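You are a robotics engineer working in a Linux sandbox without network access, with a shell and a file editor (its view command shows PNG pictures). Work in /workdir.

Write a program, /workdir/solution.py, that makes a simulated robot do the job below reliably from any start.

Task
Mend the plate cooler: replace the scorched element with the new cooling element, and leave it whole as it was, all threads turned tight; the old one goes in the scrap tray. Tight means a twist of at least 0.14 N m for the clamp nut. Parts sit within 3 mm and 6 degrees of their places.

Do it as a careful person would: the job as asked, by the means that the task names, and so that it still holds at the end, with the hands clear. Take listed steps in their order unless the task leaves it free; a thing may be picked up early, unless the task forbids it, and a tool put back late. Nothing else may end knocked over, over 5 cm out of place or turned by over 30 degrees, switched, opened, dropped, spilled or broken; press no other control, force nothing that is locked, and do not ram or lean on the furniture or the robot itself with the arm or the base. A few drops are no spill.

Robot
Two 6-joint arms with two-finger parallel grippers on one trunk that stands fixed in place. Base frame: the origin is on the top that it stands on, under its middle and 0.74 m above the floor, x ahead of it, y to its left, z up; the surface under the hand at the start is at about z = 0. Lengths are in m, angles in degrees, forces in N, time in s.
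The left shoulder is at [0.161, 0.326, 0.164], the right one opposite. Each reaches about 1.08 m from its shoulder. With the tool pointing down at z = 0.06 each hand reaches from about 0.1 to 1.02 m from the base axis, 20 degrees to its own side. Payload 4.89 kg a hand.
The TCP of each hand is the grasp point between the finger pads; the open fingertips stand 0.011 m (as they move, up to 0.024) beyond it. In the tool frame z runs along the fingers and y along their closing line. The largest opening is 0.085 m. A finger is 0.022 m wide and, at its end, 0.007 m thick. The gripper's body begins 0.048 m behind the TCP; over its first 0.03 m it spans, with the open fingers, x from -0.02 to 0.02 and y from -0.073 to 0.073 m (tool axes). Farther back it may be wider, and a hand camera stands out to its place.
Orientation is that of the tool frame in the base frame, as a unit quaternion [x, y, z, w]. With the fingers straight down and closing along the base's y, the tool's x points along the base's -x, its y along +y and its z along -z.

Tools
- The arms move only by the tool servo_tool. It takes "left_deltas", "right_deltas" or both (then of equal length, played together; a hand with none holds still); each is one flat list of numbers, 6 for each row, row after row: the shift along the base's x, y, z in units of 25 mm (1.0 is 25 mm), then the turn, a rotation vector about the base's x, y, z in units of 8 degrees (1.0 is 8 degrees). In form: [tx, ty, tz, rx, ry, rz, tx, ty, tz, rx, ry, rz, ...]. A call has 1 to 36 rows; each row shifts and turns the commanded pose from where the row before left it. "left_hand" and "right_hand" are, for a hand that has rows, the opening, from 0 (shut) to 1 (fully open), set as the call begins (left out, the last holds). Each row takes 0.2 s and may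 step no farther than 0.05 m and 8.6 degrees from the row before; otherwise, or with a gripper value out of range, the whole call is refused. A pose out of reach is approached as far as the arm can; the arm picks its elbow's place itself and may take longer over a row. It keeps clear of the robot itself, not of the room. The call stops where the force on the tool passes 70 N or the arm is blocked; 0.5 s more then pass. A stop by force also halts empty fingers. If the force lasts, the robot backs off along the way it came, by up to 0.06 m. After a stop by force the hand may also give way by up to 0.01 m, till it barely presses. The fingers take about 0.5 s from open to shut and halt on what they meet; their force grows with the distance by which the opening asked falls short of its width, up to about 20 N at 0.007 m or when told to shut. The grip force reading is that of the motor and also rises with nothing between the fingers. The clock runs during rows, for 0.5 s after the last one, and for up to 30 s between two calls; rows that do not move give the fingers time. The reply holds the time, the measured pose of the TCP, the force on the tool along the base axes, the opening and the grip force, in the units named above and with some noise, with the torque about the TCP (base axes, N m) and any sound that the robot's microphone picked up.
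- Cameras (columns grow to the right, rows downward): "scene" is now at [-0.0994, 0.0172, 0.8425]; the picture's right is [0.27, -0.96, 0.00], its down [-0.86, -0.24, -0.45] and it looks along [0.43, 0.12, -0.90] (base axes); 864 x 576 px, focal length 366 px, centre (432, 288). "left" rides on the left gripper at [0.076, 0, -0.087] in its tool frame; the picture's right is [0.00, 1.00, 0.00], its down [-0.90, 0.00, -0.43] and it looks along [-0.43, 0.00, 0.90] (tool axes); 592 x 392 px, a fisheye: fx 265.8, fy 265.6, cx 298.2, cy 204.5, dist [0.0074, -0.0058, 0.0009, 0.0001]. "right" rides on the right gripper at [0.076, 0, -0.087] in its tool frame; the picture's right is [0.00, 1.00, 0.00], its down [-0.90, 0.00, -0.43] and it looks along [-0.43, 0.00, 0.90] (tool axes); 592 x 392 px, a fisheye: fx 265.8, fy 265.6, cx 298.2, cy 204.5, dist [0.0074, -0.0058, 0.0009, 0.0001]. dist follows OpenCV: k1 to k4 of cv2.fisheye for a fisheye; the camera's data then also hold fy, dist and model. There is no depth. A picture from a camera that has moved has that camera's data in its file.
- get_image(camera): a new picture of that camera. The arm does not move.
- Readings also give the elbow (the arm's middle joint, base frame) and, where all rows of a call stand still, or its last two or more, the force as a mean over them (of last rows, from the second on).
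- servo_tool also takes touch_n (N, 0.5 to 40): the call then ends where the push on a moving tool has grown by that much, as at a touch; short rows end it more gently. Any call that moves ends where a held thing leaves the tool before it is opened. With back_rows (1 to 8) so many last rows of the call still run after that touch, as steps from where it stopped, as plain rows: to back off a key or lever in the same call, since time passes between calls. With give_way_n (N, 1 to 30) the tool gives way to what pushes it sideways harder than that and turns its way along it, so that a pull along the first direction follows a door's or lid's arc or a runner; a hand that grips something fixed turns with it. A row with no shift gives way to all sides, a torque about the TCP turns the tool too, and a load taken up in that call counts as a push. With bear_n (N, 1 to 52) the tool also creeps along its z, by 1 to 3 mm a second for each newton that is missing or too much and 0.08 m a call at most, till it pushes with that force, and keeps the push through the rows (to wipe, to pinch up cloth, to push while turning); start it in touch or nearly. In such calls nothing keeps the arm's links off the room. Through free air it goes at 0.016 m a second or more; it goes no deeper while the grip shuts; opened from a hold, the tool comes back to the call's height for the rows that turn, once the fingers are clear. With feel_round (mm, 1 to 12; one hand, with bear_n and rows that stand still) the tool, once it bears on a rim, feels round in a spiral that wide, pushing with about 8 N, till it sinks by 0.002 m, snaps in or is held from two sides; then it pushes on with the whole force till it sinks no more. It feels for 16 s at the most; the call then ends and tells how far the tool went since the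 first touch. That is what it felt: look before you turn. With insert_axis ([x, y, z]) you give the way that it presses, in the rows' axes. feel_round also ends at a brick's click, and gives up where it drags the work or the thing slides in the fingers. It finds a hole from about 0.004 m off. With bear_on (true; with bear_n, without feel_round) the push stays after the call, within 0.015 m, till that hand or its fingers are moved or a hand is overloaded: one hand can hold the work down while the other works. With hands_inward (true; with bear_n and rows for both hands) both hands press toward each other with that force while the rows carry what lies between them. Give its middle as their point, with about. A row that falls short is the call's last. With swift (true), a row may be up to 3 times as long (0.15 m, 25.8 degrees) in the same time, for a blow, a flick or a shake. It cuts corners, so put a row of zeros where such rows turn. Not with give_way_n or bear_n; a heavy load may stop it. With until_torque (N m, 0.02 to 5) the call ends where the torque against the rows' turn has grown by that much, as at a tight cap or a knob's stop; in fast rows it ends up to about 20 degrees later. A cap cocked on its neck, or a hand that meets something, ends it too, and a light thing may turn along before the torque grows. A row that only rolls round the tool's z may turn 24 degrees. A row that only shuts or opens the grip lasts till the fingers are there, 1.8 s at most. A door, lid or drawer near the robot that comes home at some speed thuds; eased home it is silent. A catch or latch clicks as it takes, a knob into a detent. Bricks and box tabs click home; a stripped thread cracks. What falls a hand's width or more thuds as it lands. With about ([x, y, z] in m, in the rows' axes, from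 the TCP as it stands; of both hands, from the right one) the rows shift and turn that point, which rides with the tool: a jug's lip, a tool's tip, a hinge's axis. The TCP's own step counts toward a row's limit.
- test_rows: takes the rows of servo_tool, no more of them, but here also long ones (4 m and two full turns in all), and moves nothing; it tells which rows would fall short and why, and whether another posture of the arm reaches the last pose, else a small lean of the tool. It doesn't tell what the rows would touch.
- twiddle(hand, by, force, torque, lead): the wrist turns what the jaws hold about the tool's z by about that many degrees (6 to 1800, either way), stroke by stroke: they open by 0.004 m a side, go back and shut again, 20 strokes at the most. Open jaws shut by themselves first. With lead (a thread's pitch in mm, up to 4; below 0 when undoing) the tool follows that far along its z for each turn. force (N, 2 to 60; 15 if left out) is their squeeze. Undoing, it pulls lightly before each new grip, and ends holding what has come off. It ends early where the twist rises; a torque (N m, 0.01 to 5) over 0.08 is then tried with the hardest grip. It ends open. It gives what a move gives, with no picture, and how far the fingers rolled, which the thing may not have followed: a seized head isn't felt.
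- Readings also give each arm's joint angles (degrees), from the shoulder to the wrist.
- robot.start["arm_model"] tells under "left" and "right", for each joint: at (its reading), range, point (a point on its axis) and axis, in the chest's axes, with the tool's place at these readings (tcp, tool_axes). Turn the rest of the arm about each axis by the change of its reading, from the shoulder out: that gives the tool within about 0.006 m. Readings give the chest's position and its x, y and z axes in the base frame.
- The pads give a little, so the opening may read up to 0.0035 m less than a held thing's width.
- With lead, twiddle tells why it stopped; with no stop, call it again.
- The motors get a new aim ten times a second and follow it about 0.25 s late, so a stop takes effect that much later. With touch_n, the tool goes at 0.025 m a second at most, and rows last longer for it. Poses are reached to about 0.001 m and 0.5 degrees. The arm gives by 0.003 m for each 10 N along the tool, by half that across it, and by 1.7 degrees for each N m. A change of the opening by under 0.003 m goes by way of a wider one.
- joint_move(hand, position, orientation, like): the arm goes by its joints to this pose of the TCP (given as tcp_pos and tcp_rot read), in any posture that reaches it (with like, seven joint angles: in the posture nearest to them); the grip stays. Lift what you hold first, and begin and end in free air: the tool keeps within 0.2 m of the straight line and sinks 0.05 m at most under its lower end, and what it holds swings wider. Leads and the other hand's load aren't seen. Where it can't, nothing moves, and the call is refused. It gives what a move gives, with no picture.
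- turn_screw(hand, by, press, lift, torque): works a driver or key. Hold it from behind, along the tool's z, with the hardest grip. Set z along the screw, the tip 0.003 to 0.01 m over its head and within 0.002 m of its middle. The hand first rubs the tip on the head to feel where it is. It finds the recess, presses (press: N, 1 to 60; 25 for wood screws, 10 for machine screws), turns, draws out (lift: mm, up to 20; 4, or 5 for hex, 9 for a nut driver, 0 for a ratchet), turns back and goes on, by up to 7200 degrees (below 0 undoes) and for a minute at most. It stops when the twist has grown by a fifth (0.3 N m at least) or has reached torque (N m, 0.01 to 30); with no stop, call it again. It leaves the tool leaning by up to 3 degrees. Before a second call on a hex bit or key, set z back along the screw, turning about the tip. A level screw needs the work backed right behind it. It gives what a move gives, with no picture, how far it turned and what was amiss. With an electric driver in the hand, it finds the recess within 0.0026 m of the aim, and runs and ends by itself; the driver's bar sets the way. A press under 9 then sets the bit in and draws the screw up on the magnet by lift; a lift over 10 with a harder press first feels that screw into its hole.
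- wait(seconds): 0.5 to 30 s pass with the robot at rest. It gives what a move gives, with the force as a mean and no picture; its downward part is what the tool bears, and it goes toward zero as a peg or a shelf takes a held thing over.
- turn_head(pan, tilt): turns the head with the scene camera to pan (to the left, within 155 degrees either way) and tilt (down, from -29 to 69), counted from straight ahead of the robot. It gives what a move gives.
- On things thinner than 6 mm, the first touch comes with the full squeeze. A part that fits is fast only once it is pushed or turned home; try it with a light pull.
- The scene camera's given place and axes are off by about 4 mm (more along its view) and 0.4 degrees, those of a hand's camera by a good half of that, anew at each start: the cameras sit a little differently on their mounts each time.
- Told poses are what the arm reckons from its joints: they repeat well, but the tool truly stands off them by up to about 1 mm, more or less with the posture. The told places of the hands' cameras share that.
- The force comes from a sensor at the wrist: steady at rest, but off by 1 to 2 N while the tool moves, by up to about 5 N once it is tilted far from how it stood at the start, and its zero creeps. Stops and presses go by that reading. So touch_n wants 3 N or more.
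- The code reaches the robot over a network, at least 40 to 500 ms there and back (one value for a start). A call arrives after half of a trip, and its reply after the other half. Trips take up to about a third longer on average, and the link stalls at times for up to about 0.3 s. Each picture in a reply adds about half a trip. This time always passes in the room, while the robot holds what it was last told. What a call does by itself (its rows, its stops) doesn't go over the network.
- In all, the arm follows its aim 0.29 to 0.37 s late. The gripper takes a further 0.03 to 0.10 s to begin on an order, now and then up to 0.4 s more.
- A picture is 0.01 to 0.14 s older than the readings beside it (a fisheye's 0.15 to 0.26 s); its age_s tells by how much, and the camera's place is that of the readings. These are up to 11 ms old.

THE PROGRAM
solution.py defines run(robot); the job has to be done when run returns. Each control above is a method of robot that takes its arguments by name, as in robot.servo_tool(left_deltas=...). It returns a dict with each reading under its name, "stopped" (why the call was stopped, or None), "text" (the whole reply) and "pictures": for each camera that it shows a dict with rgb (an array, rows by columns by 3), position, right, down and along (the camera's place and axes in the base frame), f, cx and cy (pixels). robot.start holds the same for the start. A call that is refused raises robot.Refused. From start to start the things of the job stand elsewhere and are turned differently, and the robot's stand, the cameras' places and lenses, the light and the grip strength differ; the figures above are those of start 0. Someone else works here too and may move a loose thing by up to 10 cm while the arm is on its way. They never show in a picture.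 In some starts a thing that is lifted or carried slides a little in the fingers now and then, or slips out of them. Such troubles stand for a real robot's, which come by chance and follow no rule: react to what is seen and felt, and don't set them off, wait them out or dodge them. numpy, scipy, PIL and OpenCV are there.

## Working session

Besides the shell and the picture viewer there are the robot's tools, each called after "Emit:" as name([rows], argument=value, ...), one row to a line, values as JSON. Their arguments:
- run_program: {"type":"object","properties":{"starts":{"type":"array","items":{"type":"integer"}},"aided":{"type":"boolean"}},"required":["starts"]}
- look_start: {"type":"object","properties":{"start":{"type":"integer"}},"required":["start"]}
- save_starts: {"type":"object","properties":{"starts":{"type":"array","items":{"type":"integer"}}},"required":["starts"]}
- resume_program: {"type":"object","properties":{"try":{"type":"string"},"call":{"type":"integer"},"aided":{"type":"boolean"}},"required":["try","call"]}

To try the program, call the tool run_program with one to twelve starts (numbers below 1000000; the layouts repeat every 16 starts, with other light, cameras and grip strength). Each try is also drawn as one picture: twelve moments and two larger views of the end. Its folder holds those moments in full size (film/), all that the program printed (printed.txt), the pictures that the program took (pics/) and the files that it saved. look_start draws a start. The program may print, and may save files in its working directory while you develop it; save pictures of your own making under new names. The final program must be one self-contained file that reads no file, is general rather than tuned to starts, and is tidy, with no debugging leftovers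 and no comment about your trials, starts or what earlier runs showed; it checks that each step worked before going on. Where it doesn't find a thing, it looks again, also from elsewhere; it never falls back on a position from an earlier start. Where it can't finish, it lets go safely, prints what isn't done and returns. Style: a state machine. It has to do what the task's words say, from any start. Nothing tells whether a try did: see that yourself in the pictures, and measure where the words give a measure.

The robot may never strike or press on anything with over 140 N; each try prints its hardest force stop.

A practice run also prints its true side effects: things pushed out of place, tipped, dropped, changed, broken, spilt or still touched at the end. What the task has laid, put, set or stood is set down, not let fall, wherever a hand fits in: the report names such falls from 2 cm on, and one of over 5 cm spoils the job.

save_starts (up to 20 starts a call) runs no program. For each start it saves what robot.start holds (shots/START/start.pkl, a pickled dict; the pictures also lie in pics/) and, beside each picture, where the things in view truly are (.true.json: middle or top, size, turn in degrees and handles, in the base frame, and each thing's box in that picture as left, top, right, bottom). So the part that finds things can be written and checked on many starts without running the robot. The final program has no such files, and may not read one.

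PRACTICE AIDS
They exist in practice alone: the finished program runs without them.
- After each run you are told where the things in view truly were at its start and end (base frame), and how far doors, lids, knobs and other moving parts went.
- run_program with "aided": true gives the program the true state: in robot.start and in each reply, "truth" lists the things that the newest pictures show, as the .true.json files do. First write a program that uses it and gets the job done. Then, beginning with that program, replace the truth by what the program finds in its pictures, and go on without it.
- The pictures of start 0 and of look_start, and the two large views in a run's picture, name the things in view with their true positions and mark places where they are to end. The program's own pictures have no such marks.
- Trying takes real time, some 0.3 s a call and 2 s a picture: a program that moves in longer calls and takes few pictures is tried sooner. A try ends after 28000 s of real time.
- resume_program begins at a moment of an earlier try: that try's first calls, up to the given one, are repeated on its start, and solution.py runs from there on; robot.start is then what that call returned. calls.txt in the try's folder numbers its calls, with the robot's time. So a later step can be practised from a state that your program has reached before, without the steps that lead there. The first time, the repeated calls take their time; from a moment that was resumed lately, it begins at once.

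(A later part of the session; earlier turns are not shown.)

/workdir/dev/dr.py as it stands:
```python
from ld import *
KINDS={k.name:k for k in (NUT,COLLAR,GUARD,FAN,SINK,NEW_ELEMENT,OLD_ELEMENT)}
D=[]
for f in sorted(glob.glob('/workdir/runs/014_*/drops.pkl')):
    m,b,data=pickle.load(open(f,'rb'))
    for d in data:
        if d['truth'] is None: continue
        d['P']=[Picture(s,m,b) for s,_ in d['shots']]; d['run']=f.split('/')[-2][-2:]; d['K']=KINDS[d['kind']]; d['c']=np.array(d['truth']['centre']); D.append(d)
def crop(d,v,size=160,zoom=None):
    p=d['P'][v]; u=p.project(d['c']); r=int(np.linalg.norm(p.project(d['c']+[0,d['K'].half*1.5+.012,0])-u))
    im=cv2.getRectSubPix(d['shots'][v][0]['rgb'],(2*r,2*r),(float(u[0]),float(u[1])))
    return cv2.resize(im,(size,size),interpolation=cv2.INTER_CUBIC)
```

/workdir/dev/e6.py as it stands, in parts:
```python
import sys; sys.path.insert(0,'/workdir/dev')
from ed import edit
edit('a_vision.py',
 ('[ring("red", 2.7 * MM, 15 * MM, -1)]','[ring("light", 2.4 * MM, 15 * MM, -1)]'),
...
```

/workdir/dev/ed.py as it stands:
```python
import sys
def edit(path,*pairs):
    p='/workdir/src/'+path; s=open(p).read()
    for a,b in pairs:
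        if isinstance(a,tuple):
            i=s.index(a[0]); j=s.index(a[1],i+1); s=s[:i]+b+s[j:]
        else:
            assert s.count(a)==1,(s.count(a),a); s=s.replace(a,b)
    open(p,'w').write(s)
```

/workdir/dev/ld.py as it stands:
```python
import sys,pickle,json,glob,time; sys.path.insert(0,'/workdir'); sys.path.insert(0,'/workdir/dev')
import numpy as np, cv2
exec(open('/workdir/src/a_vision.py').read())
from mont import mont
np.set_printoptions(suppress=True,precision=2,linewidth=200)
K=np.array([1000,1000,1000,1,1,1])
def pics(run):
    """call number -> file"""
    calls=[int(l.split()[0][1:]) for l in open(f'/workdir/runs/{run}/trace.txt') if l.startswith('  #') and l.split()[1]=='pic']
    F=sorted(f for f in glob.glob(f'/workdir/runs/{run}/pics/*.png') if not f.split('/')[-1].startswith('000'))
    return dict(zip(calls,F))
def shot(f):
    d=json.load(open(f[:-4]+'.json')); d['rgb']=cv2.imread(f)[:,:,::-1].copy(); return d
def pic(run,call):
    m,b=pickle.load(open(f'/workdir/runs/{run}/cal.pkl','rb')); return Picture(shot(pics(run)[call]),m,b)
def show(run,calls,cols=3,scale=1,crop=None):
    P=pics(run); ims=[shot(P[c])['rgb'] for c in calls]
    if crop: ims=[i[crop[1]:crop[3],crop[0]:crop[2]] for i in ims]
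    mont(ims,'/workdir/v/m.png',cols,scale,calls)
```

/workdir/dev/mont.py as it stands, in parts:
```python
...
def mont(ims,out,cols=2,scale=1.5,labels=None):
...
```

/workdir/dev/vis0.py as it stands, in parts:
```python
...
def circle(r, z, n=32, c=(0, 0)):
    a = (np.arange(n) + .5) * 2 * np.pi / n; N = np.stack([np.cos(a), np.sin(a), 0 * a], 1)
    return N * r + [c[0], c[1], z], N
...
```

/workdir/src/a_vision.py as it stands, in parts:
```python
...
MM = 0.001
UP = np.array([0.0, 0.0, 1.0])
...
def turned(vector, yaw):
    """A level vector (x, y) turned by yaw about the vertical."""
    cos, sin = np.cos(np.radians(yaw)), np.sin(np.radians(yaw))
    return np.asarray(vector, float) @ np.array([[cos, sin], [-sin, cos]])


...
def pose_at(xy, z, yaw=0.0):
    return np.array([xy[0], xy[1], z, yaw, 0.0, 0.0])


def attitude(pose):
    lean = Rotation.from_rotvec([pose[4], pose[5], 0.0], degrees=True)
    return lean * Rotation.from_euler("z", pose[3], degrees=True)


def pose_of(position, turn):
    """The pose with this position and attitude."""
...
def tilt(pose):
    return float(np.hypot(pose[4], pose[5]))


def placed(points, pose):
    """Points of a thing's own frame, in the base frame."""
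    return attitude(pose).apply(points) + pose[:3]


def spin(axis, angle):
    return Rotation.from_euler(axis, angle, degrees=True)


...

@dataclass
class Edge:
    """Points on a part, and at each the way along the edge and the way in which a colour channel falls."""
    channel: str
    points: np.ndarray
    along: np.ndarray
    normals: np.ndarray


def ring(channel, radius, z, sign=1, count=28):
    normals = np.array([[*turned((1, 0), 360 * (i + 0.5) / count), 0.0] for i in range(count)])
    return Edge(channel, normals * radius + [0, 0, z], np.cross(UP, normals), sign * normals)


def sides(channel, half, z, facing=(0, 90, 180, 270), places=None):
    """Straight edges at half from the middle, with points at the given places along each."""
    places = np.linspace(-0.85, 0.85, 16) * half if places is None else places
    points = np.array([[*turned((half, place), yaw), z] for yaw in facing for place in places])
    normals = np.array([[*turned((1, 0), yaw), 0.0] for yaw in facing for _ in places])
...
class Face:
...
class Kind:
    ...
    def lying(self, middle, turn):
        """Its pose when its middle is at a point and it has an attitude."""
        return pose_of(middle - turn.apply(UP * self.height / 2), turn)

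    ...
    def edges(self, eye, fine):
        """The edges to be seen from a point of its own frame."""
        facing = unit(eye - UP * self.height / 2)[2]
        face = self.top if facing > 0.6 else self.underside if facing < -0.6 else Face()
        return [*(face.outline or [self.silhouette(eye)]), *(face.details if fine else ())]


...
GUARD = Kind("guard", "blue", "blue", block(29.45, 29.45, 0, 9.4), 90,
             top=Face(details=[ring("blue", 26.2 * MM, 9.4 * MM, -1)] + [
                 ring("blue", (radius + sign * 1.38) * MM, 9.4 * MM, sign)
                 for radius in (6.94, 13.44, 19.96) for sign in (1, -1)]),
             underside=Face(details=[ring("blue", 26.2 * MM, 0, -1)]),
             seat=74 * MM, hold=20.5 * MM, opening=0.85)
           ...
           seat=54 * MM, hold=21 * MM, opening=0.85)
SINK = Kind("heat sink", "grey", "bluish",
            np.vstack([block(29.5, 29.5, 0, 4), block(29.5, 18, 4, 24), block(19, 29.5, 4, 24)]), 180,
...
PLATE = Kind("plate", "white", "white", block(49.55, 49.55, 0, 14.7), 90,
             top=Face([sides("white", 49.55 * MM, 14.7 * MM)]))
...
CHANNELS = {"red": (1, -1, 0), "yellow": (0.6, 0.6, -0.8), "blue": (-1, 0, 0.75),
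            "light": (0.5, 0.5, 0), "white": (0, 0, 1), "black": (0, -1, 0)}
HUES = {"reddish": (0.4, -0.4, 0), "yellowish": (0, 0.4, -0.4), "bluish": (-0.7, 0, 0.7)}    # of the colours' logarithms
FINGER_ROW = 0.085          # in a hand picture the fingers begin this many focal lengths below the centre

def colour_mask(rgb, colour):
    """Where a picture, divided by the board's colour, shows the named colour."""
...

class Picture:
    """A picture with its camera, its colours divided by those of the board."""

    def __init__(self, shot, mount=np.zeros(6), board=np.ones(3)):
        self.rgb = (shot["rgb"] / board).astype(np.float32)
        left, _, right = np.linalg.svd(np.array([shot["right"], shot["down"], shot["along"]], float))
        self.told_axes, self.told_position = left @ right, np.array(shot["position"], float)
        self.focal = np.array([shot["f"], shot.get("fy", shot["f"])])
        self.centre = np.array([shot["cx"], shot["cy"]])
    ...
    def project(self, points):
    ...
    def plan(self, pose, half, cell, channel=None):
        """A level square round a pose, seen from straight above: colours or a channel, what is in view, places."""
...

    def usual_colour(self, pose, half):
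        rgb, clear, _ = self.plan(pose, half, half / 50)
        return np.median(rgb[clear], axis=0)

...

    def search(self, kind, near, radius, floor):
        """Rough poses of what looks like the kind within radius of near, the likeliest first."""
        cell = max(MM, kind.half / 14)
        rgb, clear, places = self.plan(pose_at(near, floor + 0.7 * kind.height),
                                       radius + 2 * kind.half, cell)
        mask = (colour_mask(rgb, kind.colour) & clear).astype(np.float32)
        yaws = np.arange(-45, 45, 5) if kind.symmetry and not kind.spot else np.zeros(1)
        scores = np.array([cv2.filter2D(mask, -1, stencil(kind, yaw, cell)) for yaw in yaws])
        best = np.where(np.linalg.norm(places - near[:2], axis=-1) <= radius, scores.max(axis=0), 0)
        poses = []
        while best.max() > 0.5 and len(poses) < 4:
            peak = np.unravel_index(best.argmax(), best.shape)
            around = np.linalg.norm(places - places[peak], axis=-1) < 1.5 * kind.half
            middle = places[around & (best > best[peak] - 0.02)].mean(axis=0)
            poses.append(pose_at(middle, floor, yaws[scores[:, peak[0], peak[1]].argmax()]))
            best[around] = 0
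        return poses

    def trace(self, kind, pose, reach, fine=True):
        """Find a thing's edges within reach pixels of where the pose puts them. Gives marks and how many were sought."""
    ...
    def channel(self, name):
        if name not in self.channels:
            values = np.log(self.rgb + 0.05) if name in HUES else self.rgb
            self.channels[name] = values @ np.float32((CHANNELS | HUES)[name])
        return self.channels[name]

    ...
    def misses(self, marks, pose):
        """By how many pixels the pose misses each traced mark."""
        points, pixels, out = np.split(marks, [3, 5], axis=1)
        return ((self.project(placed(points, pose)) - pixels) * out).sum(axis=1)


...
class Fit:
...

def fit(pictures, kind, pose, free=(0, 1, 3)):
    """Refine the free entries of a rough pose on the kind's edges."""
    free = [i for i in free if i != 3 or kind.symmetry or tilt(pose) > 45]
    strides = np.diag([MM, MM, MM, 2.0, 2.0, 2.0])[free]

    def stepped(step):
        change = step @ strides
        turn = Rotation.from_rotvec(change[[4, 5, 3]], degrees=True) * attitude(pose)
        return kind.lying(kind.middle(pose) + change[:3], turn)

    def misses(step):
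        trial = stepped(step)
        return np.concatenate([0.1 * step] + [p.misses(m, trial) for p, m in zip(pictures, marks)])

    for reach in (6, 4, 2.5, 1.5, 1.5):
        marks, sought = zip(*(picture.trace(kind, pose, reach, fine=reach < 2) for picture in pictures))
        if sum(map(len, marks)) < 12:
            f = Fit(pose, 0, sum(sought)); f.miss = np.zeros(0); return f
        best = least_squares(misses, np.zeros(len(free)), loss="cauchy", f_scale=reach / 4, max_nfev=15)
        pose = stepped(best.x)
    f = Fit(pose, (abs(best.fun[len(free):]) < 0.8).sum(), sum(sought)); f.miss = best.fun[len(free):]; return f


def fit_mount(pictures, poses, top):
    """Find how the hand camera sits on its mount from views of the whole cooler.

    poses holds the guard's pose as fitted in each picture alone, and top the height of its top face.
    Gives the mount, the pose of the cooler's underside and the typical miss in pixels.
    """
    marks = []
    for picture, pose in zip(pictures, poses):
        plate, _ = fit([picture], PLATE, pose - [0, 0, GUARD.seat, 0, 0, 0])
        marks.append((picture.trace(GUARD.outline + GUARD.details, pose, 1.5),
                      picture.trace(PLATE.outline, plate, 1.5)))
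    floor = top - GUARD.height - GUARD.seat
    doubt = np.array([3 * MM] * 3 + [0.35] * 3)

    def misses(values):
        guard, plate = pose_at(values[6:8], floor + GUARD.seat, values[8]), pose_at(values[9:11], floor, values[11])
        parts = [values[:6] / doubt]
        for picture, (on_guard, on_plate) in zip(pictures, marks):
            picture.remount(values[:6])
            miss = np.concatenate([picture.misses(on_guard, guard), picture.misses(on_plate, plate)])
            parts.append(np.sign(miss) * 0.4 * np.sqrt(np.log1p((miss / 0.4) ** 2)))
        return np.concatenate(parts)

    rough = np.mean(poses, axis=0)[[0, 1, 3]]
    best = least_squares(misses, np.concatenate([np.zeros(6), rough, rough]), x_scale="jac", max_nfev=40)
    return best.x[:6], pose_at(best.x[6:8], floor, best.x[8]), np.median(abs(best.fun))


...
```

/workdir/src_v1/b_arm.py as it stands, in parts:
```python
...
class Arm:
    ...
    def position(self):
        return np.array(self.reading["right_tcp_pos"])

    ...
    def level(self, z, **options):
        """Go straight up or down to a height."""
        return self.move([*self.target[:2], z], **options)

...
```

```bash
cd /workdir; cat > /tmp/e.py <<'E'
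import sys; sys.path.insert(0,'/workdir/dev')
from ed import edit
edit('a_vision.py',
('''def spin(axis, angle):''','''def carried(pose, frame):
    """A pose given in a frame, in the base frame."""
    return pose_of(placed(pose[:3], frame), attitude(frame) * attitude(pose))


def spin(axis, angle):'''),
(('HUES = {','FINGER_ROW'),''),
('''            "light": (0.5, 0.5, 0), "white": (0, 0, 1), "black": (0, -1, 0)}''',
 '''            "light": (0.5, 0.5, 0), "white": (0, 0, 1), "black": (0, -1, 0), "hue": (-0.7, 0, 0.7)}'''),
('''            values = np.log(self.rgb + 0.05) if name in HUES else self.rgb
            self.channels[name] = values @ np.float32((CHANNELS | HUES)[name])''',
'''            values = np.log(self.rgb + 0.05) if name == "hue" else self.rgb
            self.channels[name] = values @ np.float32(CHANNELS[name])'''),
('"grey", "bluish"','"grey", "hue"'),
(('@dataclass\nclass Fit:','def fit(pictures'),'''@dataclass
class Fit:
    pose: np.ndarray
    misses: np.ndarray      # in pixels, for each edge point that was found
    sought: int

    @property
    def support(self):
        """The share of the edge points that the pose meets."""
        return (abs(self.misses) < 0.8).sum() / self.sought

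    @property
    def score(self):
        """Grows with each edge point that is met closely, and falls with each one that is not."""
        return np.exp(-(self.misses / 0.5) ** 2).sum() - 0.35 * self.sought


'''),
('''            f = Fit(pose, 0, sum(sought)); f.miss = np.zeros(0); return f''','''            return Fit(pose, np.zeros(0), sum(sought))'''),
('''    f = Fit(pose, (abs(best.fun[len(free):]) < 0.8).sum(), sum(sought)); f.miss = best.fun[len(free):]; return f
''','''    return Fit(pose, best.fun[len(free):], sum(sought))


def rim_filter(image):
    return cv2.GaussianBlur(image, (0, 0), 1) - cv2.GaussianBlur(image, (0, 0), 2.5)


def sweep(pictures, kind, middles, radius):
    """Rough poses of a part, the likeliest first. Its silhouette is tried in every attitude round each middle."""
    leans = [(0, 0)] + [turned((20, 0), way) for way in range(0, 360, 60) if kind.symmetry]
    ways = [(yaw, *lean) for yaw in (range(0, 90, 10) if kind.symmetry else [0]) for lean in leans]
    ways += [(yaw, *turned((90, 0), yaw)) for yaw in range(0, 180, 10 if kind.symmetry else 20)]
    cell = max(0.8 * MM, kind.half / 16)
    size, margin = round(1.6 * kind.half / cell) + 6, round(radius / cell)
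    found = []
    for middle in middles:
        plans = [picture.plan(pose_at(middle, middle[2]), (size + margin) * cell, cell, kind.channel)
                 for picture in pictures]
        rims = [np.tanh(rim_filter(values) / 0.02) * clear for values, clear, _ in plans]
        for way in ways:
            pose, scores = kind.lying(middle, attitude([0, 0, 0, *way])), 0
            for picture, rim in zip(pictures, rims):
                outline = (picture.behind(placed(kind.body, pose), middle[2]) - middle)[:, 1::-1] / cell + size
                shape = rim_filter(patch(outline, (2 * size + 1,) * 2))
                scores += cv2.matchTemplate(rim, shape / np.linalg.norm(shape), cv2.TM_CCORR)
            for _ in range(2):
                row, column = np.unravel_index(scores.argmax(), scores.shape)
                found.append((scores.max(), pose + [(row - margin) * cell, (column - margin) * cell, 0, 0, 0, 0]))
                cv2.circle(scores, (column, row), round(kind.half / cell), 0, -1)
    return [pose for _, pose in sorted(found, key=lambda entry: -entry[0])]


def locate(pictures, kind, middles, radius, taken):
    """The best fit of a part that may lie any way up within radius of one of the middles, but at none of taken."""
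    def vacant(pose):
        return all(np.linalg.norm(kind.middle(pose) - middle) > 0.01 for middle in taken)

    def alike(pose, other):
        return (np.linalg.norm(kind.middle(pose) - kind.middle(other)) < kind.half / 2
                and abs(attitude(pose).apply(UP) @ attitude(other).apply(UP)) > 0.85)

    flat, on_side = [], []
    for pose in sweep(pictures, kind, middles, radius):
        group = on_side if tilt(pose) > 45 else flat
        if len(group) < 2 and vacant(pose) and not any(alike(pose, other) for other in group):
            group.append(pose)
    turns = [spin("xz", (flip, yaw)) for flip in ([0] if kind.two_faced else [0, 180])
             for yaw in ([0, 90] if kind.symmetry == 180 else [0])]
    fits = []
    for rough in flat + on_side:
        for turn in turns:
            pose = kind.lying(kind.middle(rough), attitude(rough) * turn)
            pose = fit(pictures, kind, pose, range(6 if kind.symmetry else 4)).pose
            views = [fit([picture], kind, pose, (0, 1)) for picture in pictures]
            fits.append(Fit(pose, np.concatenate([view.misses for view in views]), sum(view.sought for view in views)))
    return max((found for found in fits if vacant(found.pose)), key=lambda found: found.score, default=None)
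'''),
('''    def usual_colour(self''','''    def behind(self, points, z):
        """Where the lines of sight through points meet a level."""
        rays = points - self.position
        return self.position + rays * (z - self.position[2]) / rays[..., 2:]

    def usual_colour(self'''),
('''    def search(self''','''    def cover(self, kind, pose):
        """How much of a thing's silhouette has its colour."""
        weights = patch(self.project(placed(kind.body, pose)), self.clear.shape) * self.clear
        return (weights * colour_mask(self.rgb, kind.colour)).sum() / max(weights.sum(), 1)

    def search(self'''),
('''class Picture:''','''def patch(corners, shape):
    """An image that is 1 within the hull of corners, given as (column, row), and 0 elsewhere."""
    hull = cv2.convexHull(np.int32(np.round(corners * 16)))
    return cv2.fillConvexPoly(np.zeros(shape, np.uint8), hull, 255, cv2.LINE_AA, 4) / np.float32(255)


class Picture:'''),
('''        plate, _ = fit([picture], PLATE, pose - [0, 0, GUARD.seat, 0, 0, 0])
        marks.append((picture.trace(GUARD.outline + GUARD.details, pose, 1.5),
                      picture.trace(PLATE.outline, plate, 1.5)))''',
'''        plate = fit([picture], PLATE, pose - [0, 0, GUARD.seat, 0, 0, 0]).pose
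        marks.append((picture.trace(GUARD, pose, 1.5)[0], picture.trace(PLATE, plate, 1.5)[0]))'''),
)
E
python /tmp/e.py; diff <(sed -n '/^NUT/,/^STUD_OFFSET/p' src_v1/a_vision.py) /dev/null | head -60
cat > dev/loc2.py <<'E'
from dr import *
import os
os.environ['OMP_NUM_THREADS']='1'; cv2.setNumThreads(1)
def others(d):
    T=[]
    c=d['cooler']
    for j,(n,place,pose) in enumerate(d['parts']):
        k=KINDS[n]
        if k.half!=d['K'].half or k.height!=d['K'].height: continue
        if place=='fitted': T.append(k.middle(pose_at(c[:2]+(0 if k.symmetry else (2*(j%2)-1)*0.025),c[2]+k.seat)))
        elif place=='aside' and pose is not None: T.append(k.middle(pose))
    return T
if __name__=='__main__':
  rng=np.random.default_rng(0); par=int(sys.argv[1])
  for i,d in enumerate(D):
    if i%2!=par: continue
    k=d['K']; t0=time.time(); c=d['c']+rng.uniform(-.012,.012,3)
    f=locate(d['P'][1:],k,[np.array([*c[:2],z]) for z in np.arange(0.002,0.125,0.01)],0.03,others(d))
    t1=time.time()-t0
    e=(k.middle(f.pose)-d['c'])*1000; tl=tilt(f.pose); tt=d['truth']['tilt']
    if k.two_faced: tl=min(tl,180-tl); tt=min(tt,180-tt)
    ok=np.linalg.norm(e)<3.5 and abs(tl-tt)<8
    cov=[p.cover(k,f.pose) for p in d['P'][1:]]
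    s=f"{i} {k.name[:9]} {'OK ' if ok else 'BAD'} tilt {tl:.0f}/{tt} z={d['c'][2]*1000:.0f} sup {f.support:.2f} sc {f.score:.0f} cov {np.median(cov):.2f} t={t1:.0f}"
    g=locate(d['P'][1:],k,[np.array([*c[:2],z]) for z in np.arange(0.002,0.125,0.01)],0.06,others(d)+[d['c']+[0,0,dz] for dz in (-.02,-.01,0,.01,.02)])
    if g: s+=f" | garbage d={np.linalg.norm(k.middle(g.pose)-d['c'])*1000:.0f} tilt {tilt(g.pose):.0f} sup {g.support:.2f} sc {g.score:.0f} cov {np.median([p.cover(k,g.pose) for p in d['P'][1:]]):.2f}"
    print(s,flush=True)
E
export OMP_NUM_THREADS=1; python dev/loc2.py 0 > /tmp/l0.txt & python dev/loc2.py 1 > /tmp/l1.txt; wait; cat /tmp/l0.txt /tmp/l1.txt | sort -k2,3 -k1,1n
```

```text
1,32d0
< NUT = Kind("clamp nut", "red", 10.4 * MM, 15 * MM, 0,
<            [ring("red", 10.4 * MM, 15 * MM)], [ring("red", 2.7 * MM, 15 * MM, -1, count=12)],
<            seat=94.4 * MM, hold=26 * MM, opening=0.4)
< COLLAR = Kind("collar", "yellow", 6.6 * MM, 11 * MM, 0,
<               [ring("yellow", 6.6 * MM, 11 * MM)], [ring("yellow", 2.9 * MM, 11 * MM, -1, count=12)],
<               seat=83.4 * MM, hold=25.5 * MM, opening=0.3)
< GUARD = Kind("guard", "blue", 29.5 * MM, 9.4 * MM, 90,
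<              [sides("blue", 29.45 * MM, 9.4 * MM, wall=9.4 * MM)], GRILLE,
<              seat=74 * MM, hold=20.5 * MM, opening=0.85)
< FAN = Kind("fan", "black", 29.5 * MM, 20 * MM, 90,
<            [sides("black", 29.5 * MM, 20 * MM, wall=20 * MM)], [ring("white", 9.9 * MM, 20 * MM)],
<            seat=54 * MM, hold=21 * MM, opening=0.85)
< SINK = Kind("heat sink", "grey", 29.5 * MM, 24 * MM, 180,
<             [sides("white", 29.5 * MM, 24 * MM, (90, 270), np.linspace(-16, 16, 12) * MM),
<              sides("white", 29.5 * MM, 4 * MM, (0, 180), FIN_PITCH * np.array([-4.7, -4.2, -3.7, 3.7, 4.2, 4.7])),
<              sides("white", 29.5 * MM, 4 * MM, (0, 180), FIN_PITCH * np.arange(-2.5, 3)),
<              sides("white", 29.5 * MM, 24 * MM, (0, 180), FIN_PITCH * np.arange(-3, 4))],
<             [sides("white", FIN_PITCH * fin + 0.75 * MM, 24 * MM, (90, 270), np.linspace(-16, 16, 3) * MM)
<              for fin in range(-4, 5)],
<             seat=30 * MM, hold=20.5 * MM, opening=0.85)
< NEW_ELEMENT = Kind("new element", "white", 20 * MM, 5 * MM, 90,
<                    [sides("white", 20 * MM, 5 * MM)], [],
<                    seat=25 * MM, hold=23 * MM, opening=0.6)
< OLD_ELEMENT = Kind("scorched element", "scorched", 20 * MM, 5 * MM, 90,
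<                    [sides("white", 20 * MM, 5 * MM)], [],
<                    seat=25 * MM, hold=23 * MM, opening=0.6, spot=14 * MM)
< PLATE = Kind("plate", "white", 49.55 * MM, 14.7 * MM, 90,
<              [sides("white", 49.55 * MM, 14.7 * MM)], [])
< TRAY = Kind("scrap tray", "orange", 50 * MM, 18 * MM, 90,
<             [sides("red", 50 * MM, 18 * MM, along=np.linspace(-38, 38, 16) * MM, wall=18 * MM)], [])
< 
< STUD_OFFSET = 25 * MM       # from the cooler's middle, along both of its axes
0 clamp nut OK  tilt 0/0 z=102 sup 0.97 sc 137 cov 0.93 t=2 | garbage d=38 tilt 90 sup 0.37 sc -25 cov 0.00
1 clamp nut OK  tilt 90/90 z=21 sup 0.79 sc 53 cov 0.78 t=2 | garbage d=98 tilt 180 sup 0.28 sc -39 cov 0.42
2 clamp nut OK  tilt 0/0 z=19 sup 0.98 sc 141 cov 0.78 t=2 | garbage d=65 tilt 90 sup 0.32 sc -33 cov 0.34
3 clamp nut OK  tilt 90/90 z=104 sup 0.90 sc 87 cov 0.92 t=2 | garbage d=30 tilt 0 sup 0.23 sc -59 cov 0.00
11 clamp nut OK  tilt 0/0 z=102 sup 0.96 sc 130 cov 0.93 t=2 | garbage d=48 tilt 90 sup 0.34 sc -31 cov 0.00
12 clamp nut OK  tilt 0/0 z=118 sup 0.89 sc 99 cov 0.90 t=2 | garbage d=45 tilt 90 sup 0.39 sc -18 cov 0.00
13 clamp nut OK  tilt 0/0 z=118 sup 0.91 sc 102 cov 0.90 t=2 | garbage d=44 tilt 90 sup 0.35 sc -29 cov 0.00
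14 clamp nut OK  tilt 90/90 z=21 sup 0.80 sc 59 cov 0.76 t=2 | garbage d=62 tilt 90 sup 0.21 sc -46 cov 0.00
25 clamp nut OK  tilt 0/0 z=102 sup 0.97 sc 140 cov 0.95 t=2 | garbage d=28 tilt 90 sup 0.37 sc -23 cov 0.00
26 clamp nut OK  tilt 0/0 z=102 sup 0.96 sc 140 cov 0.92 t=2 | garbage d=31 tilt 90 sup 0.37 sc -22 cov 0.00
27 clamp nut OK  tilt 90/90 z=21 sup 0.89 sc 95 cov 0.75 t=2
38 clamp nut OK  tilt 0/0 z=19 sup 0.97 sc 136 cov 0.78 t=2 | garbage d=62 tilt 90 sup 0.25 sc -41 cov 0.00
39 clamp nut OK  tilt 0/0 z=118 sup 0.91 sc 86 cov 0.89 t=2 | garbage d=58 tilt 90 sup 0.38 sc -19 cov 0.00
40 clamp nut OK  tilt 0/0 z=118 sup 0.90 sc 90 cov 0.88 t=2 | garbage d=58 tilt 90 sup 0.39 sc -16 cov 0.00
41 clamp nut OK  tilt 0/0 z=19 sup 0.99 sc 148 cov 0.79 t=2 | garbage d=23 tilt 90 sup 0.32 sc -25 cov 0.00
42 clamp nut OK  tilt 90/90 z=104 sup 0.91 sc 96 cov 0.94 t=2 | garbage d=46 tilt 90 sup 0.39 sc -20 cov 0.00
50 clamp nut OK  tilt 90/90 z=21 sup 0.85 sc 78 cov 0.71 t=2 | garbage d=74 tilt 90 sup 0.24 sc -41 cov 0.00
51 clamp nut BAD tilt 180/0 z=35 sup 0.77 sc 77 cov 0.76 t=2 | garbage d=80 tilt 90 sup 0.36 sc -35 cov 0.00
65 clamp nut OK  tilt 90/90 z=21 sup 0.69 sc 47 cov 0.72 t=2 | garbage d=29 tilt 90 sup 0.23 sc -51 cov 0.37
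66 clamp nut OK  tilt 180/180 z=19 sup 0.96 sc 119 cov 0.76 t=2 | garbage d=31 tilt 90 sup 0.21 sc -57 cov 0.35
4 collar OK  tilt 0/0 z=17 sup 1.00 sc 173 cov 0.67 t=1 | garbage d=24 tilt 90 sup 0.49 sc 6 cov 0.00
15 collar OK  tilt 0/0 z=17 sup 1.00 sc 175 cov 0.79 t=1 | garbage d=52 tilt 90 sup 0.49 sc 24 cov 0.00
16 collar OK  tilt 0/0 z=100 sup 0.83 sc 74 cov 0.59 t=1 | garbage d=71 tilt 90 sup 0.30 sc -38 cov 0.00
17 collar OK  tilt 0/0 z=25 sup 1.00 sc 176 cov 0.69 t=1 | garbage d=90 tilt 90 sup 0.36 sc -27 cov 0.00
18 collar OK  tilt 0/0 z=17 sup 1.00 sc 164 cov 0.76 t=1 | garbage d=44 tilt 90 sup 0.48 sc 18 cov 0.00
28 collar OK  tilt 0/0 z=17 sup 1.00 sc 179 cov 0.71 t=1 | garbage d=37 tilt 90 sup 0.39 sc -2 cov 0.00
29 collar OK  tilt 90/90 z=17 sup 0.64 sc 57 cov 0.86 t=1 | garbage d=56 tilt 90 sup 0.34 sc -8 cov 0.00
43 collar OK  tilt 0/0 z=17 sup 1.00 sc 184 cov 0.71 t=1 | garbage d=94 tilt 90 sup 0.33 sc -29 cov 0.00
44 collar OK  tilt 90/90 z=17 sup 0.58 sc 33 cov 0.88 t=1 | garbage d=69 tilt 90 sup 0.50 sc 27 cov 0.00
52 collar OK  tilt 0/0 z=17 sup 1.00 sc 175 cov 0.79 t=1 | garbage d=38 tilt 90 sup 0.41 sc -7 cov 0.00
53 collar OK  tilt 0/0 z=100 sup 1.00 sc 148 cov 0.66 t=1 | garbage d=29 tilt 90 sup 0.28 sc -37 cov 0.00
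54 collar OK  tilt 90/90 z=6 sup 0.64 sc 42 cov 0.89 t=1 | garbage d=128 tilt 90 sup 0.12 sc -60 cov 0.00
55 collar OK  tilt 90/90 z=17 sup 0.59 sc 33 cov 0.92 t=1 | garbage d=50 tilt 90 sup 0.43 sc -8 cov 0.00
67 collar OK  tilt 0/0 z=17 sup 1.00 sc 150 cov 0.72 t=1 | garbage d=23 tilt 90 sup 0.30 sc -33 cov 0.00
68 collar OK  tilt 0/0 z=33 sup 0.62 sc 16 cov 0.26 t=1 | garbage d=73 tilt 90 sup 0.32 sc -37 cov 0.00
69 collar OK  tilt 0/0 z=17 sup 1.00 sc 159 cov 0.78 t=1 | garbage d=44 tilt 90 sup 0.40 sc 6 cov 0.00
70 collar OK  tilt 90/90 z=17 sup 0.55 sc 24 cov 0.87 t=1 | garbage d=46 tilt 90 sup 0.49 sc 23 cov 0.00
59 fan BAD tilt 180/0 z=122 sup 0.76 sc 76 cov 0.64 t=5 | garbage d=28 tilt 92 sup 0.46 sc 13 cov 0.70
6 fan OK  tilt 1/0 z=21 sup 0.77 sc 78 cov 0.61 t=5 | garbage d=27 tilt 91 sup 0.51 sc 16 cov 0.64
7 fan OK  tilt 1/0 z=76 sup 0.77 sc 71 cov 0.64 t=5 | garbage d=28 tilt 92 sup 0.52 sc 13 cov 0.60
21 fan OK  tilt 16/16 z=29 sup 0.89 sc 126 cov 0.75 t=4 | garbage d=33 tilt 88 sup 0.50 sc 1 cov 0.73
32 fan OK  tilt 1/0 z=21 sup 0.81 sc 85 cov 0.60 t=4 | garbage d=27 tilt 92 sup 0.55 sc 33 cov 0.57
33 fan OK  tilt 160/160 z=30 sup 0.88 sc 94 cov 0.87 t=4 | garbage d=36 tilt 90 sup 0.52 sc 15 cov 0.81
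47 fan OK  tilt 1/0 z=21 sup 0.81 sc 81 cov 0.60 t=5 | garbage d=27 tilt 92 sup 0.53 sc 20 cov 0.64
58 fan OK  tilt 1/0 z=21 sup 0.76 sc 84 cov 0.67 t=5 | garbage d=28 tilt 89 sup 0.50 sc 15 cov 0.69
73 fan OK  tilt 0/0 z=21 sup 0.70 sc 62 cov 0.62 t=4 | garbage d=25 tilt 97 sup 0.51 sc 3 cov 0.61
74 fan OK  tilt 176/180 z=21 sup 0.65 sc 23 cov 0.48 t=5 | garbage d=27 tilt 97 sup 0.43 sc -10 cov 0.50
5 guard OK  tilt 18/18 z=24 sup 0.93 sc 497 cov 0.96 t=5 | garbage d=37 tilt 89 sup 0.46 sc -6 cov 0.90
19 guard OK  tilt 8/8 z=20 sup 0.95 sc 423 cov 0.96 t=4 | garbage d=33 tilt 94 sup 0.59 sc 40 cov 0.93
20 guard OK  tilt 1/0 z=90 sup 0.84 sc 407 cov 0.96 t=4 | garbage d=103 tilt 85 sup 0.42 sc 3 cov 0.26
30 guard OK  tilt 0/0 z=16 sup 0.79 sc 375 cov 0.78 t=4 | garbage d=33 tilt 93 sup 0.54 sc 31 cov 0.86
31 guard OK  tilt 25/25 z=111 sup 0.81 sc 247 cov 0.98 t=5 | garbage d=126 tilt 91 sup 0.43 sc 10 cov 0.47
45 guard OK  tilt 0/0 z=16 sup 0.78 sc 347 cov 0.83 t=5 | garbage d=87 tilt 90 sup 0.32 sc -28 cov 0.00
46 guard OK  tilt 164/164 z=24 sup 0.85 sc 142 cov 0.92 t=5 | garbage d=68 tilt 90 sup 0.37 sc -14 cov 0.22
56 guard OK  tilt 0/0 z=16 sup 0.95 sc 455 cov 0.96 t=5 | garbage d=34 tilt 88 sup 0.50 sc 9 cov 0.89
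57 guard OK  tilt 173/174 z=20 sup 0.91 sc 150 cov 0.96 t=5 | garbage d=31 tilt 77 sup 0.50 sc 18 cov 0.89
71 guard OK  tilt 9/8 z=20 sup 0.91 sc 342 cov 0.96 t=4 | garbage d=36 tilt 90 sup 0.56 sc 36 cov 0.91
72 guard OK  tilt 0/0 z=90 sup 0.82 sc 381 cov 0.96 t=4 | garbage d=105 tilt 89 sup 0.45 sc 9 cov 0.46
8 heat sink OK  tilt 16/17 z=31 sup 0.92 sc 149 cov 0.90 t=7 | garbage d=67 tilt 85 sup 0.42 sc -0 cov 0.23
22 heat sink BAD tilt 163/16 z=46 sup 0.38 sc -19 cov 0.88 t=6 | garbage d=10 tilt 15 sup 0.60 sc 25 cov 0.80
34 heat sink BAD tilt 160/19 z=32 sup 0.42 sc -3 cov 0.79 t=7 | garbage d=62 tilt 95 sup 0.34 sc -24 cov 0.38
48 heat sink OK  tilt 0/0 z=23 sup 0.85 sc 127 cov 0.90 t=7 | garbage d=22 tilt 95 sup 0.37 sc -22 cov 0.90
49 heat sink BAD tilt 177/17 z=113 sup 0.39 sc 3 cov 0.93 t=7 | garbage d=103 tilt 179 sup 0.39 sc 2 cov 0.93
60 heat sink OK  tilt 16/17 z=31 sup 0.86 sc 110 cov 0.90 t=7 | garbage d=63 tilt 89 sup 0.33 sc -20 cov 0.94
75 heat sink OK  tilt 7/8 z=27 sup 0.71 sc 53 cov 0.92 t=6 | garbage d=30 tilt 82 sup 0.38 sc -17 cov 0.89
10 new eleme BAD tilt 1/4 z=41 sup 0.44 sc 20 cov 0.97 t=4 | garbage d=57 tilt 97 sup 0.51 sc 27 cov 0.93
24 new eleme BAD tilt 1/0 z=43 sup 0.50 sc 30 cov 0.95 t=4 | garbage d=57 tilt 1 sup 0.50 sc 30 cov 0.88
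37 new eleme OK  tilt 26/26 z=22 sup 0.95 sc 130 cov 0.86 t=4 | garbage d=55 tilt 102 sup 0.49 sc 31 cov 0.41
63 new eleme BAD tilt 80/0 z=39 sup 0.35 sc -7 cov 0.82 t=4 | garbage d=44 tilt 2 sup 0.49 sc 31 cov 0.89
64 new eleme OK  tilt 27/28 z=22 sup 0.95 sc 117 cov 0.92 t=4 | garbage d=47 tilt 1 sup 0.46 sc 20 cov 0.90
77 new eleme BAD tilt 4/5 z=41 sup 0.45 sc 20 cov 0.92 t=4 | garbage d=47 tilt 3 sup 0.44 sc 14 cov 0.84
78 new eleme OK  tilt 1/0 z=2 sup 1.00 sc 126 cov 0.96 t=3 | garbage d=20 tilt 1 sup 0.27 sc -26 cov 0.52
36 scorched  BAD tilt 23/90 z=31 sup 0.27 sc -32 cov 0.00 t=4 | garbage d=53 tilt 95 sup 0.55 sc 43 cov 0.27
9 scorched  OK  tilt 22/22 z=24 sup 0.97 sc 117 cov 0.46 t=4 | garbage d=39 tilt 18 sup 0.45 sc 7 cov 0.40
23 scorched  OK  tilt 1/0 z=13 sup 1.00 sc 147 cov 0.00 t=4 | garbage d=75 tilt 2 sup 0.48 sc 21 cov 0.00
35 scorched  OK  tilt 0/0 z=13 sup 1.00 sc 133 cov 0.29 t=4 | garbage d=23 tilt 86 sup 0.57 sc 37 cov 0.08
61 scorched  OK  tilt 2/0 z=13 sup 1.00 sc 141 cov 0.39 t=4 | garbage d=24 tilt 89 sup 0.57 sc 41 cov 0.05
62 scorched  OK  tilt 17/17 z=22 sup 0.98 sc 133 cov 0.45 t=4 | garbage d=69 tilt 103 sup 0.57 sc 41 cov 0.51
76 scorched  OK  tilt 0/0 z=13 sup 1.00 sc 142 cov 0.00 t=3 | garbage d=50 tilt 88 sup 0.40 sc 10 cov 0.00
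```

```bash
cd /workdir; cat > dev/ov.py <<'E'
from loc2 import *
def overlay(d,v,pose,size=240,k=None):
    k=k or d['K']; p=d['P'][v]; u=p.project(d['c']); r=int(np.linalg.norm(p.project(d['c']+[0,k.half*1.4+.004,0])-u))
    im=cv2.resize(cv2.getRectSubPix(d['shots'][v][0]['rgb'],(2*r,2*r),(float(u[0]),float(u[1]))),(size,size),interpolation=cv2.INTER_CUBIC)
    for e in k.edges(attitude(pose).inv().apply(p.position-pose[:3]),True):
        for q in p.project(placed(e.points,pose)):
            cv2.circle(im,tuple(np.int32(((q-u)*size/(2*r)+size/2-0.5)*16)),16,(0,255,0),-1,cv2.LINE_AA,4)
    return im
if __name__=='__main__':
    ims=[]
    for i in map(int,sys.argv[1:]):
        d=D[i]; k=d['K']
        best=locate(d['P'][1:],k,[d['c']],0.01,[])
        print(i,tilt(best.pose),d['truth']['tilt'],best.support,best.score)
        ims+=[overlay(d,v,best.pose) for v in (1,2,3,4)]
    mont(ims,'/workdir/v/m.png',4 if len(ims)<17 else 8,1 if len(ims)<17 else .7,None)
E
python dev/ov.py 59 22 34 49 10 24 63 77
```

```text
59 179.79215260226027 0 0.76171875 75.98018849819252
22 17.25221408555613 16 0.7198275862068966 33.98539658812024
34 159.53835140704678 19 0.421875 -2.644654964843383
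49 17.56191217588173 17 0.6918103448275862 79.71702228554221
10 6.016695196700765 4 0.58203125 29.57839371028841
24 35.12202492731697 0 0.39453125 -3.5736460581680944
63 0.6638363650168998 0 0.625 34.95832955084741
77 5.601355248908854 5 0.55078125 22.095607657748616
```

View /workdir/v/m.png

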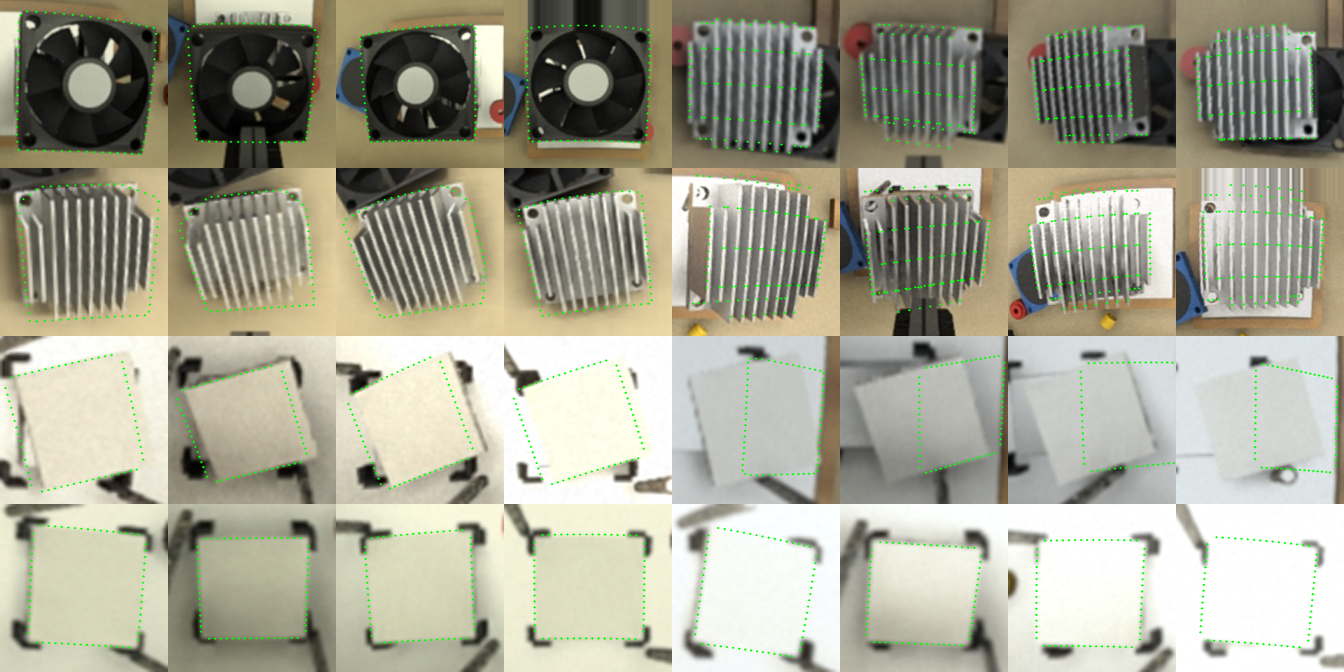

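```bash
cd /workdir; cat > dev/x.py <<'E'
from ov import *
for i in (6,7,21,32,47,58,59,73,33,74):
    d=D[i]; k=d['K']
    f=locate(d['P'][1:],k,[d['c']],0.01,[])
    out=[]
    for flip in (0,180):
        pose=k.lying(k.middle(f.pose),attitude(f.pose)*spin('x',flip))
        if tilt(pose)>90: continue
        for p in d['P'][1:]:
            kk=replace(k,top=Face([ring("white",9.9*MM,20*MM)]))
            m,s=p.trace(kk,pose,3)
            mi=p.misses(m,pose); 
            out.append(f"{len(m)}:{np.mean(mi):.1f}±{np.std(mi):.1f}")
    print(i,d['truth']['tilt'],np.round((k.middle(f.pose)-d['c'])*1000,1),out)
mont([crop(D[i],v,220) for i in (33,74,6) for v in (1,2,3,4)],'/workdir/v/m.png',4,1,None)
E
python dev/x.py
```

```text
6 0 [-0.3  0.3  0.3] ['28:0.3±0.1', '28:0.3±0.2', '28:0.4±0.1', '28:0.4±0.1']
7 0 [-0.1  0.4 -0.3] ['28:0.4±0.1', '28:0.4±0.3', '28:0.5±0.3', '28:0.5±0.3']
21 16 [-0.  -0.7 -0.6] ['28:0.2±0.1', '28:0.1±0.1', '28:0.2±0.1', '28:0.2±0.3']
32 0 [-0.7 -0.1 -0.3] ['28:0.4±0.3', '28:0.3±0.2', '28:0.3±0.2', '28:0.3±0.1']
47 0 [-0.3 -0.   0. ] ['28:0.4±0.2', '28:0.3±0.2', '28:0.3±0.2', '28:0.4±0.1']
58 0 [-1.  -0.5 -1.3] ['28:0.2±0.2', '28:0.1±0.1', '28:0.2±0.1', '28:0.2±0.1']
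59 0 [-0.1  0.1 -0.1] ['28:0.7±0.3', '28:0.6±0.6', '28:0.7±0.2', '28:0.8±0.3']
73 0 [ 1.5 -0.4 -0.1] ['28:0.0±0.2', '28:-0.0±0.1', '28:0.1±0.4', '28:0.2±0.2']
33 160 [-0.5 -0.  -0. ] ['17:-2.8±0.2', '22:-2.7±0.4', '11:-2.8±0.2', '9:-3.0±0.1']
74 180 [ 1.9  0.4 -0.5] ['15:-3.1±0.0', '18:-2.9±0.1', '19:-2.9±0.2', '7:-3.1±0.0']
```

View /workdir/v/m.png

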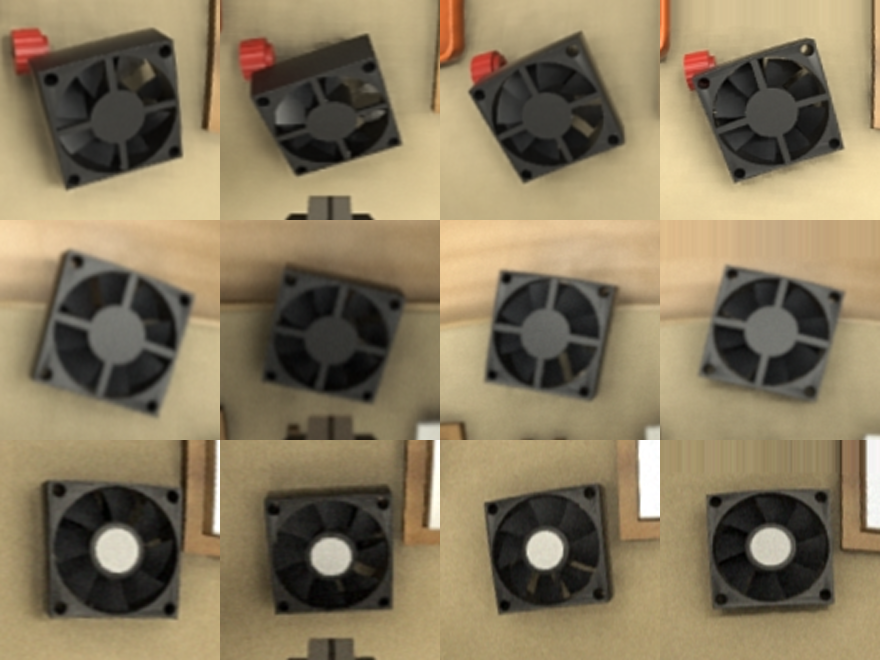

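```bash
cd /workdir; sed -i 's/ring("white", 9.9 \* MM, 20 \* MM)/ring("white", 9.65 * MM, 20 * MM, count=48)/' src/a_vision.py; cat > dev/x.py <<'E'
from ov import *
rng=np.random.default_rng(int(sys.argv[1]))
for i in (8,22,34,48,49,60,75):
    d=D[i]; k=d['K']; P=d['P'][1:]; c=d['c']+rng.uniform(-.012,.012,3)
    S=sweep(P,k,[np.array([*c[:2],z]) for z in np.arange(0.002,0.125,0.01)],0.03)
    S=[s for s in S if tilt(s)<45][:8]
    res=[]
    for s in S:
        r=[]
        for twice in (1,2):
            best=None
            for yaw in (0,90):
                pose=k.lying(k.middle(s),attitude(s)*spin('z',yaw))
                for _ in range(twice): f=fit(P,k,pose,range(6)); pose=f.pose
                if best is None or f.score>best.score: best=f
            r.append(f"{best.score:.0f}")
        res.append(f"[{np.linalg.norm(k.middle(s)-d['c'])*1000:.0f}mm {'/'.join(r)}]")
    print(i,' '.join(res),flush=True)
E
export OMP_NUM_THREADS=1; python dev/x.py 1 > /tmp/l0.txt & python dev/x.py 2 > /tmp/l1.txt; wait; cat /tmp/l0.txt /tmp/l1.txt
```

```text
8 [1mm 134/137] [9mm -20/-20] [9mm 134/137] [3mm 134/137] [9mm -63/-20] [9mm 132/137] [2mm -25/-25] [10mm -77/-41]
22 [4mm 10/10] [4mm 10/10] [4mm -45/-45] [4mm -16/-16] [14mm -70/-45] [14mm -45/-45] [4mm -46/-45] [14mm -45/-45]
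34 [1mm -45/-41] [1mm 147/147] [10mm -66/-62] [1mm 147/147] [10mm -64/147] [10mm -55/-56] [1mm -56/-56] [2mm 147/147]
48 [1mm 121/121] [1mm 121/121] [11mm 121/121] [2mm -36/-36] [2mm 121/121] [1mm -48/-49] [1mm 121/121] [11mm -36/-36]
49 [96mm -70/-67] [96mm -68/-70] [96mm -68/-70] [96mm -67/-70] [85mm -77/-75] [85mm -71/-67] [86mm -67/-66] [85mm -67/-66]
60 [9mm 104/106] [9mm 104/106] [9mm -44/104] [2mm 104/106] [9mm -40/-40] [9mm 103/106] [9mm 104/106] [2mm 104/106]
75 [5mm 48/48] [5mm 48/48] [5mm 48/48] [5mm 48/48] [5mm 48/48] [5mm 48/48] [5mm 48/48] [5mm 48/48]
8 [2mm 134/137] [39mm -89/-88] [43mm -64/-65] [43mm -69/-69] [9mm 134/137] [43mm -92/-82] [43mm -77/-76] [38mm -77/-77]
22 [4mm -45/-45] [4mm -45/-46] [4mm -44/-45] [4mm -16/-16] [4mm -45/-45] [14mm -70/-45] [14mm -45/-45] [14mm -74/-54]
34 [0mm 147/147] [0mm -41/-41] [10mm -19/147] [0mm 147/147] [10mm 147/147] [10mm -41/-41] [1mm 147/147] [10mm -75/-75]
48 [1mm 121/121] [11mm 121/121] [1mm 121/121] [1mm 121/121] [2mm 121/121] [1mm -36/-36] [2mm 121/121] [2mm -49/-49]
49 [85mm -71/-67] [96mm -71/-67] [95mm -68/-70] [96mm -67/-70] [95mm -68/-70] [85mm -66/-67] [85mm -66/-67] [85mm -79/-73]
60 [9mm 104/106] [9mm -40/-40] [9mm 104/106] [2mm 104/106] [9mm 104/106] [9mm 104/106] [9mm 104/106] [9mm 104/106]
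75 [6mm 48/48] [5mm 48/48] [5mm 48/48] [6mm 48/48] [5mm 48/48] [5mm 48/48] [6mm 48/48] [6mm 48/48]
```

```bash
cd /workdir; cat > /tmp/e.py <<'E'
import sys; sys.path.insert(0,'/workdir/dev')
from ed import edit
edit('a_vision.py',
(('def locate(','def fit_mount'),'''def locate(pictures, kind, middles, radius, taken):
    """The best fit of a part that may lie any way up within radius of one of the middles, but at none of taken."""
    def vacant(pose):
        return all(np.linalg.norm(kind.middle(pose) - middle) > 0.01 for middle in taken)

    roughs = [pose for pose in sweep(pictures, kind, middles, radius) if vacant(pose)]
    flat = spread([pose for pose in roughs if tilt(pose) < 45], kind, 14 if kind.symmetry else 3)
    on_side = spread([pose for pose in roughs if tilt(pose) > 45], kind, 3)
    turns = [spin("xz", (flip, yaw)) for flip in ([0] if kind.two_faced else [0, 180])
             for yaw in ([0, 90] if kind.symmetry == 180 and not flip else [0])]
    free = range(6 if kind.symmetry else 4)
    fits = [fit(pictures, kind, kind.lying(kind.middle(pose), attitude(pose) * turn), free)
            for pose in flat + on_side for turn in turns]
    finals = []
    for rough in sorted(fits, key=lambda found: -found.score)[:5]:
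        pose = fit(pictures, kind, rough.pose, free).pose
        views = [fit([picture], kind, pose, (0, 1)) for picture in pictures]
        finals.append(Fit(pose, np.concatenate([view.misses for view in views]), sum(view.sought for view in views)))
    return max((found for found in finals if vacant(found.pose)), key=lambda found: found.score, default=None)


def spread(poses, kind, count):
    """The first poses of a list, passing over those that crowd round one place."""
    chosen, middles = [], np.zeros((0, 3))
    for pose in poses:
        if (np.linalg.norm(middles - kind.middle(pose), axis=1) < 0.6 * kind.half).sum() < count / 3:
            chosen.append(pose)
            middles = np.vstack([middles, kind.middle(pose)])
            if len(chosen) == count:
                break
    return chosen


'''))
E
python /tmp/e.py; sed -i 's/^    g=locate/    g=len(sys.argv)>2 and locate/' dev/loc2.py; export OMP_NUM_THREADS=1; python dev/loc2.py 0 > /tmp/l0.txt & python dev/loc2.py 1 > /tmp/l1.txt; wait; cat /tmp/l0.txt /tmp/l1.txt | sort -k2,3 -k1,1n | grep -E "BAD|sink|fan|ele"
```

```text
51 clamp nut BAD tilt 180/0 z=35 sup 0.76 sc 77 cov 0.76 t=2
6 fan OK  tilt 1/0 z=21 sup 0.78 sc 136 cov 0.61 t=9
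7 fan OK  tilt 0/0 z=76 sup 0.80 sc 139 cov 0.64 t=9
21 fan OK  tilt 16/16 z=29 sup 0.91 sc 177 cov 0.75 t=9
32 fan OK  tilt 1/0 z=21 sup 0.80 sc 136 cov 0.60 t=9
33 fan OK  tilt 160/160 z=30 sup 0.88 sc 94 cov 0.87 t=9
47 fan OK  tilt 1/0 z=21 sup 0.79 sc 131 cov 0.60 t=9
58 fan OK  tilt 1/0 z=21 sup 0.76 sc 114 cov 0.67 t=9
59 fan OK  tilt 0/0 z=122 sup 0.86 sc 162 cov 0.64 t=9
73 fan OK  tilt 0/0 z=21 sup 0.70 sc 58 cov 0.62 t=10
74 fan OK  tilt 179/180 z=21 sup 0.68 sc 31 cov 0.48 t=10
8 heat sink OK  tilt 16/17 z=31 sup 0.92 sc 148 cov 0.90 t=12
22 heat sink OK  tilt 15/16 z=46 sup 0.81 sc 76 cov 0.91 t=14
34 heat sink OK  tilt 18/19 z=32 sup 0.92 sc 161 cov 0.83 t=14
48 heat sink OK  tilt 0/0 z=23 sup 0.85 sc 127 cov 0.90 t=12
49 heat sink BAD tilt 177/17 z=113 sup 0.39 sc 3 cov 0.93 t=12
60 heat sink OK  tilt 16/17 z=31 sup 0.86 sc 110 cov 0.90 t=13
75 heat sink OK  tilt 7/8 z=27 sup 0.71 sc 53 cov 0.92 t=12
10 new eleme BAD tilt 1/4 z=41 sup 0.44 sc 20 cov 0.97 t=5
24 new eleme BAD tilt 1/0 z=43 sup 0.48 sc 28 cov 0.88 t=6
37 new eleme OK  tilt 26/26 z=22 sup 0.95 sc 130 cov 0.86 t=6
63 new eleme BAD tilt 79/0 z=39 sup 0.35 sc -9 cov 0.82 t=7
64 new eleme OK  tilt 27/28 z=22 sup 0.95 sc 117 cov 0.92 t=6
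77 new eleme BAD tilt 1/5 z=41 sup 0.44 sc 17 cov 0.84 t=6
78 new eleme OK  tilt 1/0 z=2 sup 1.00 sc 126 cov 0.96 t=6
36 scorched  BAD tilt 82/90 z=31 sup 0.29 sc -22 cov 0.00 t=7
```

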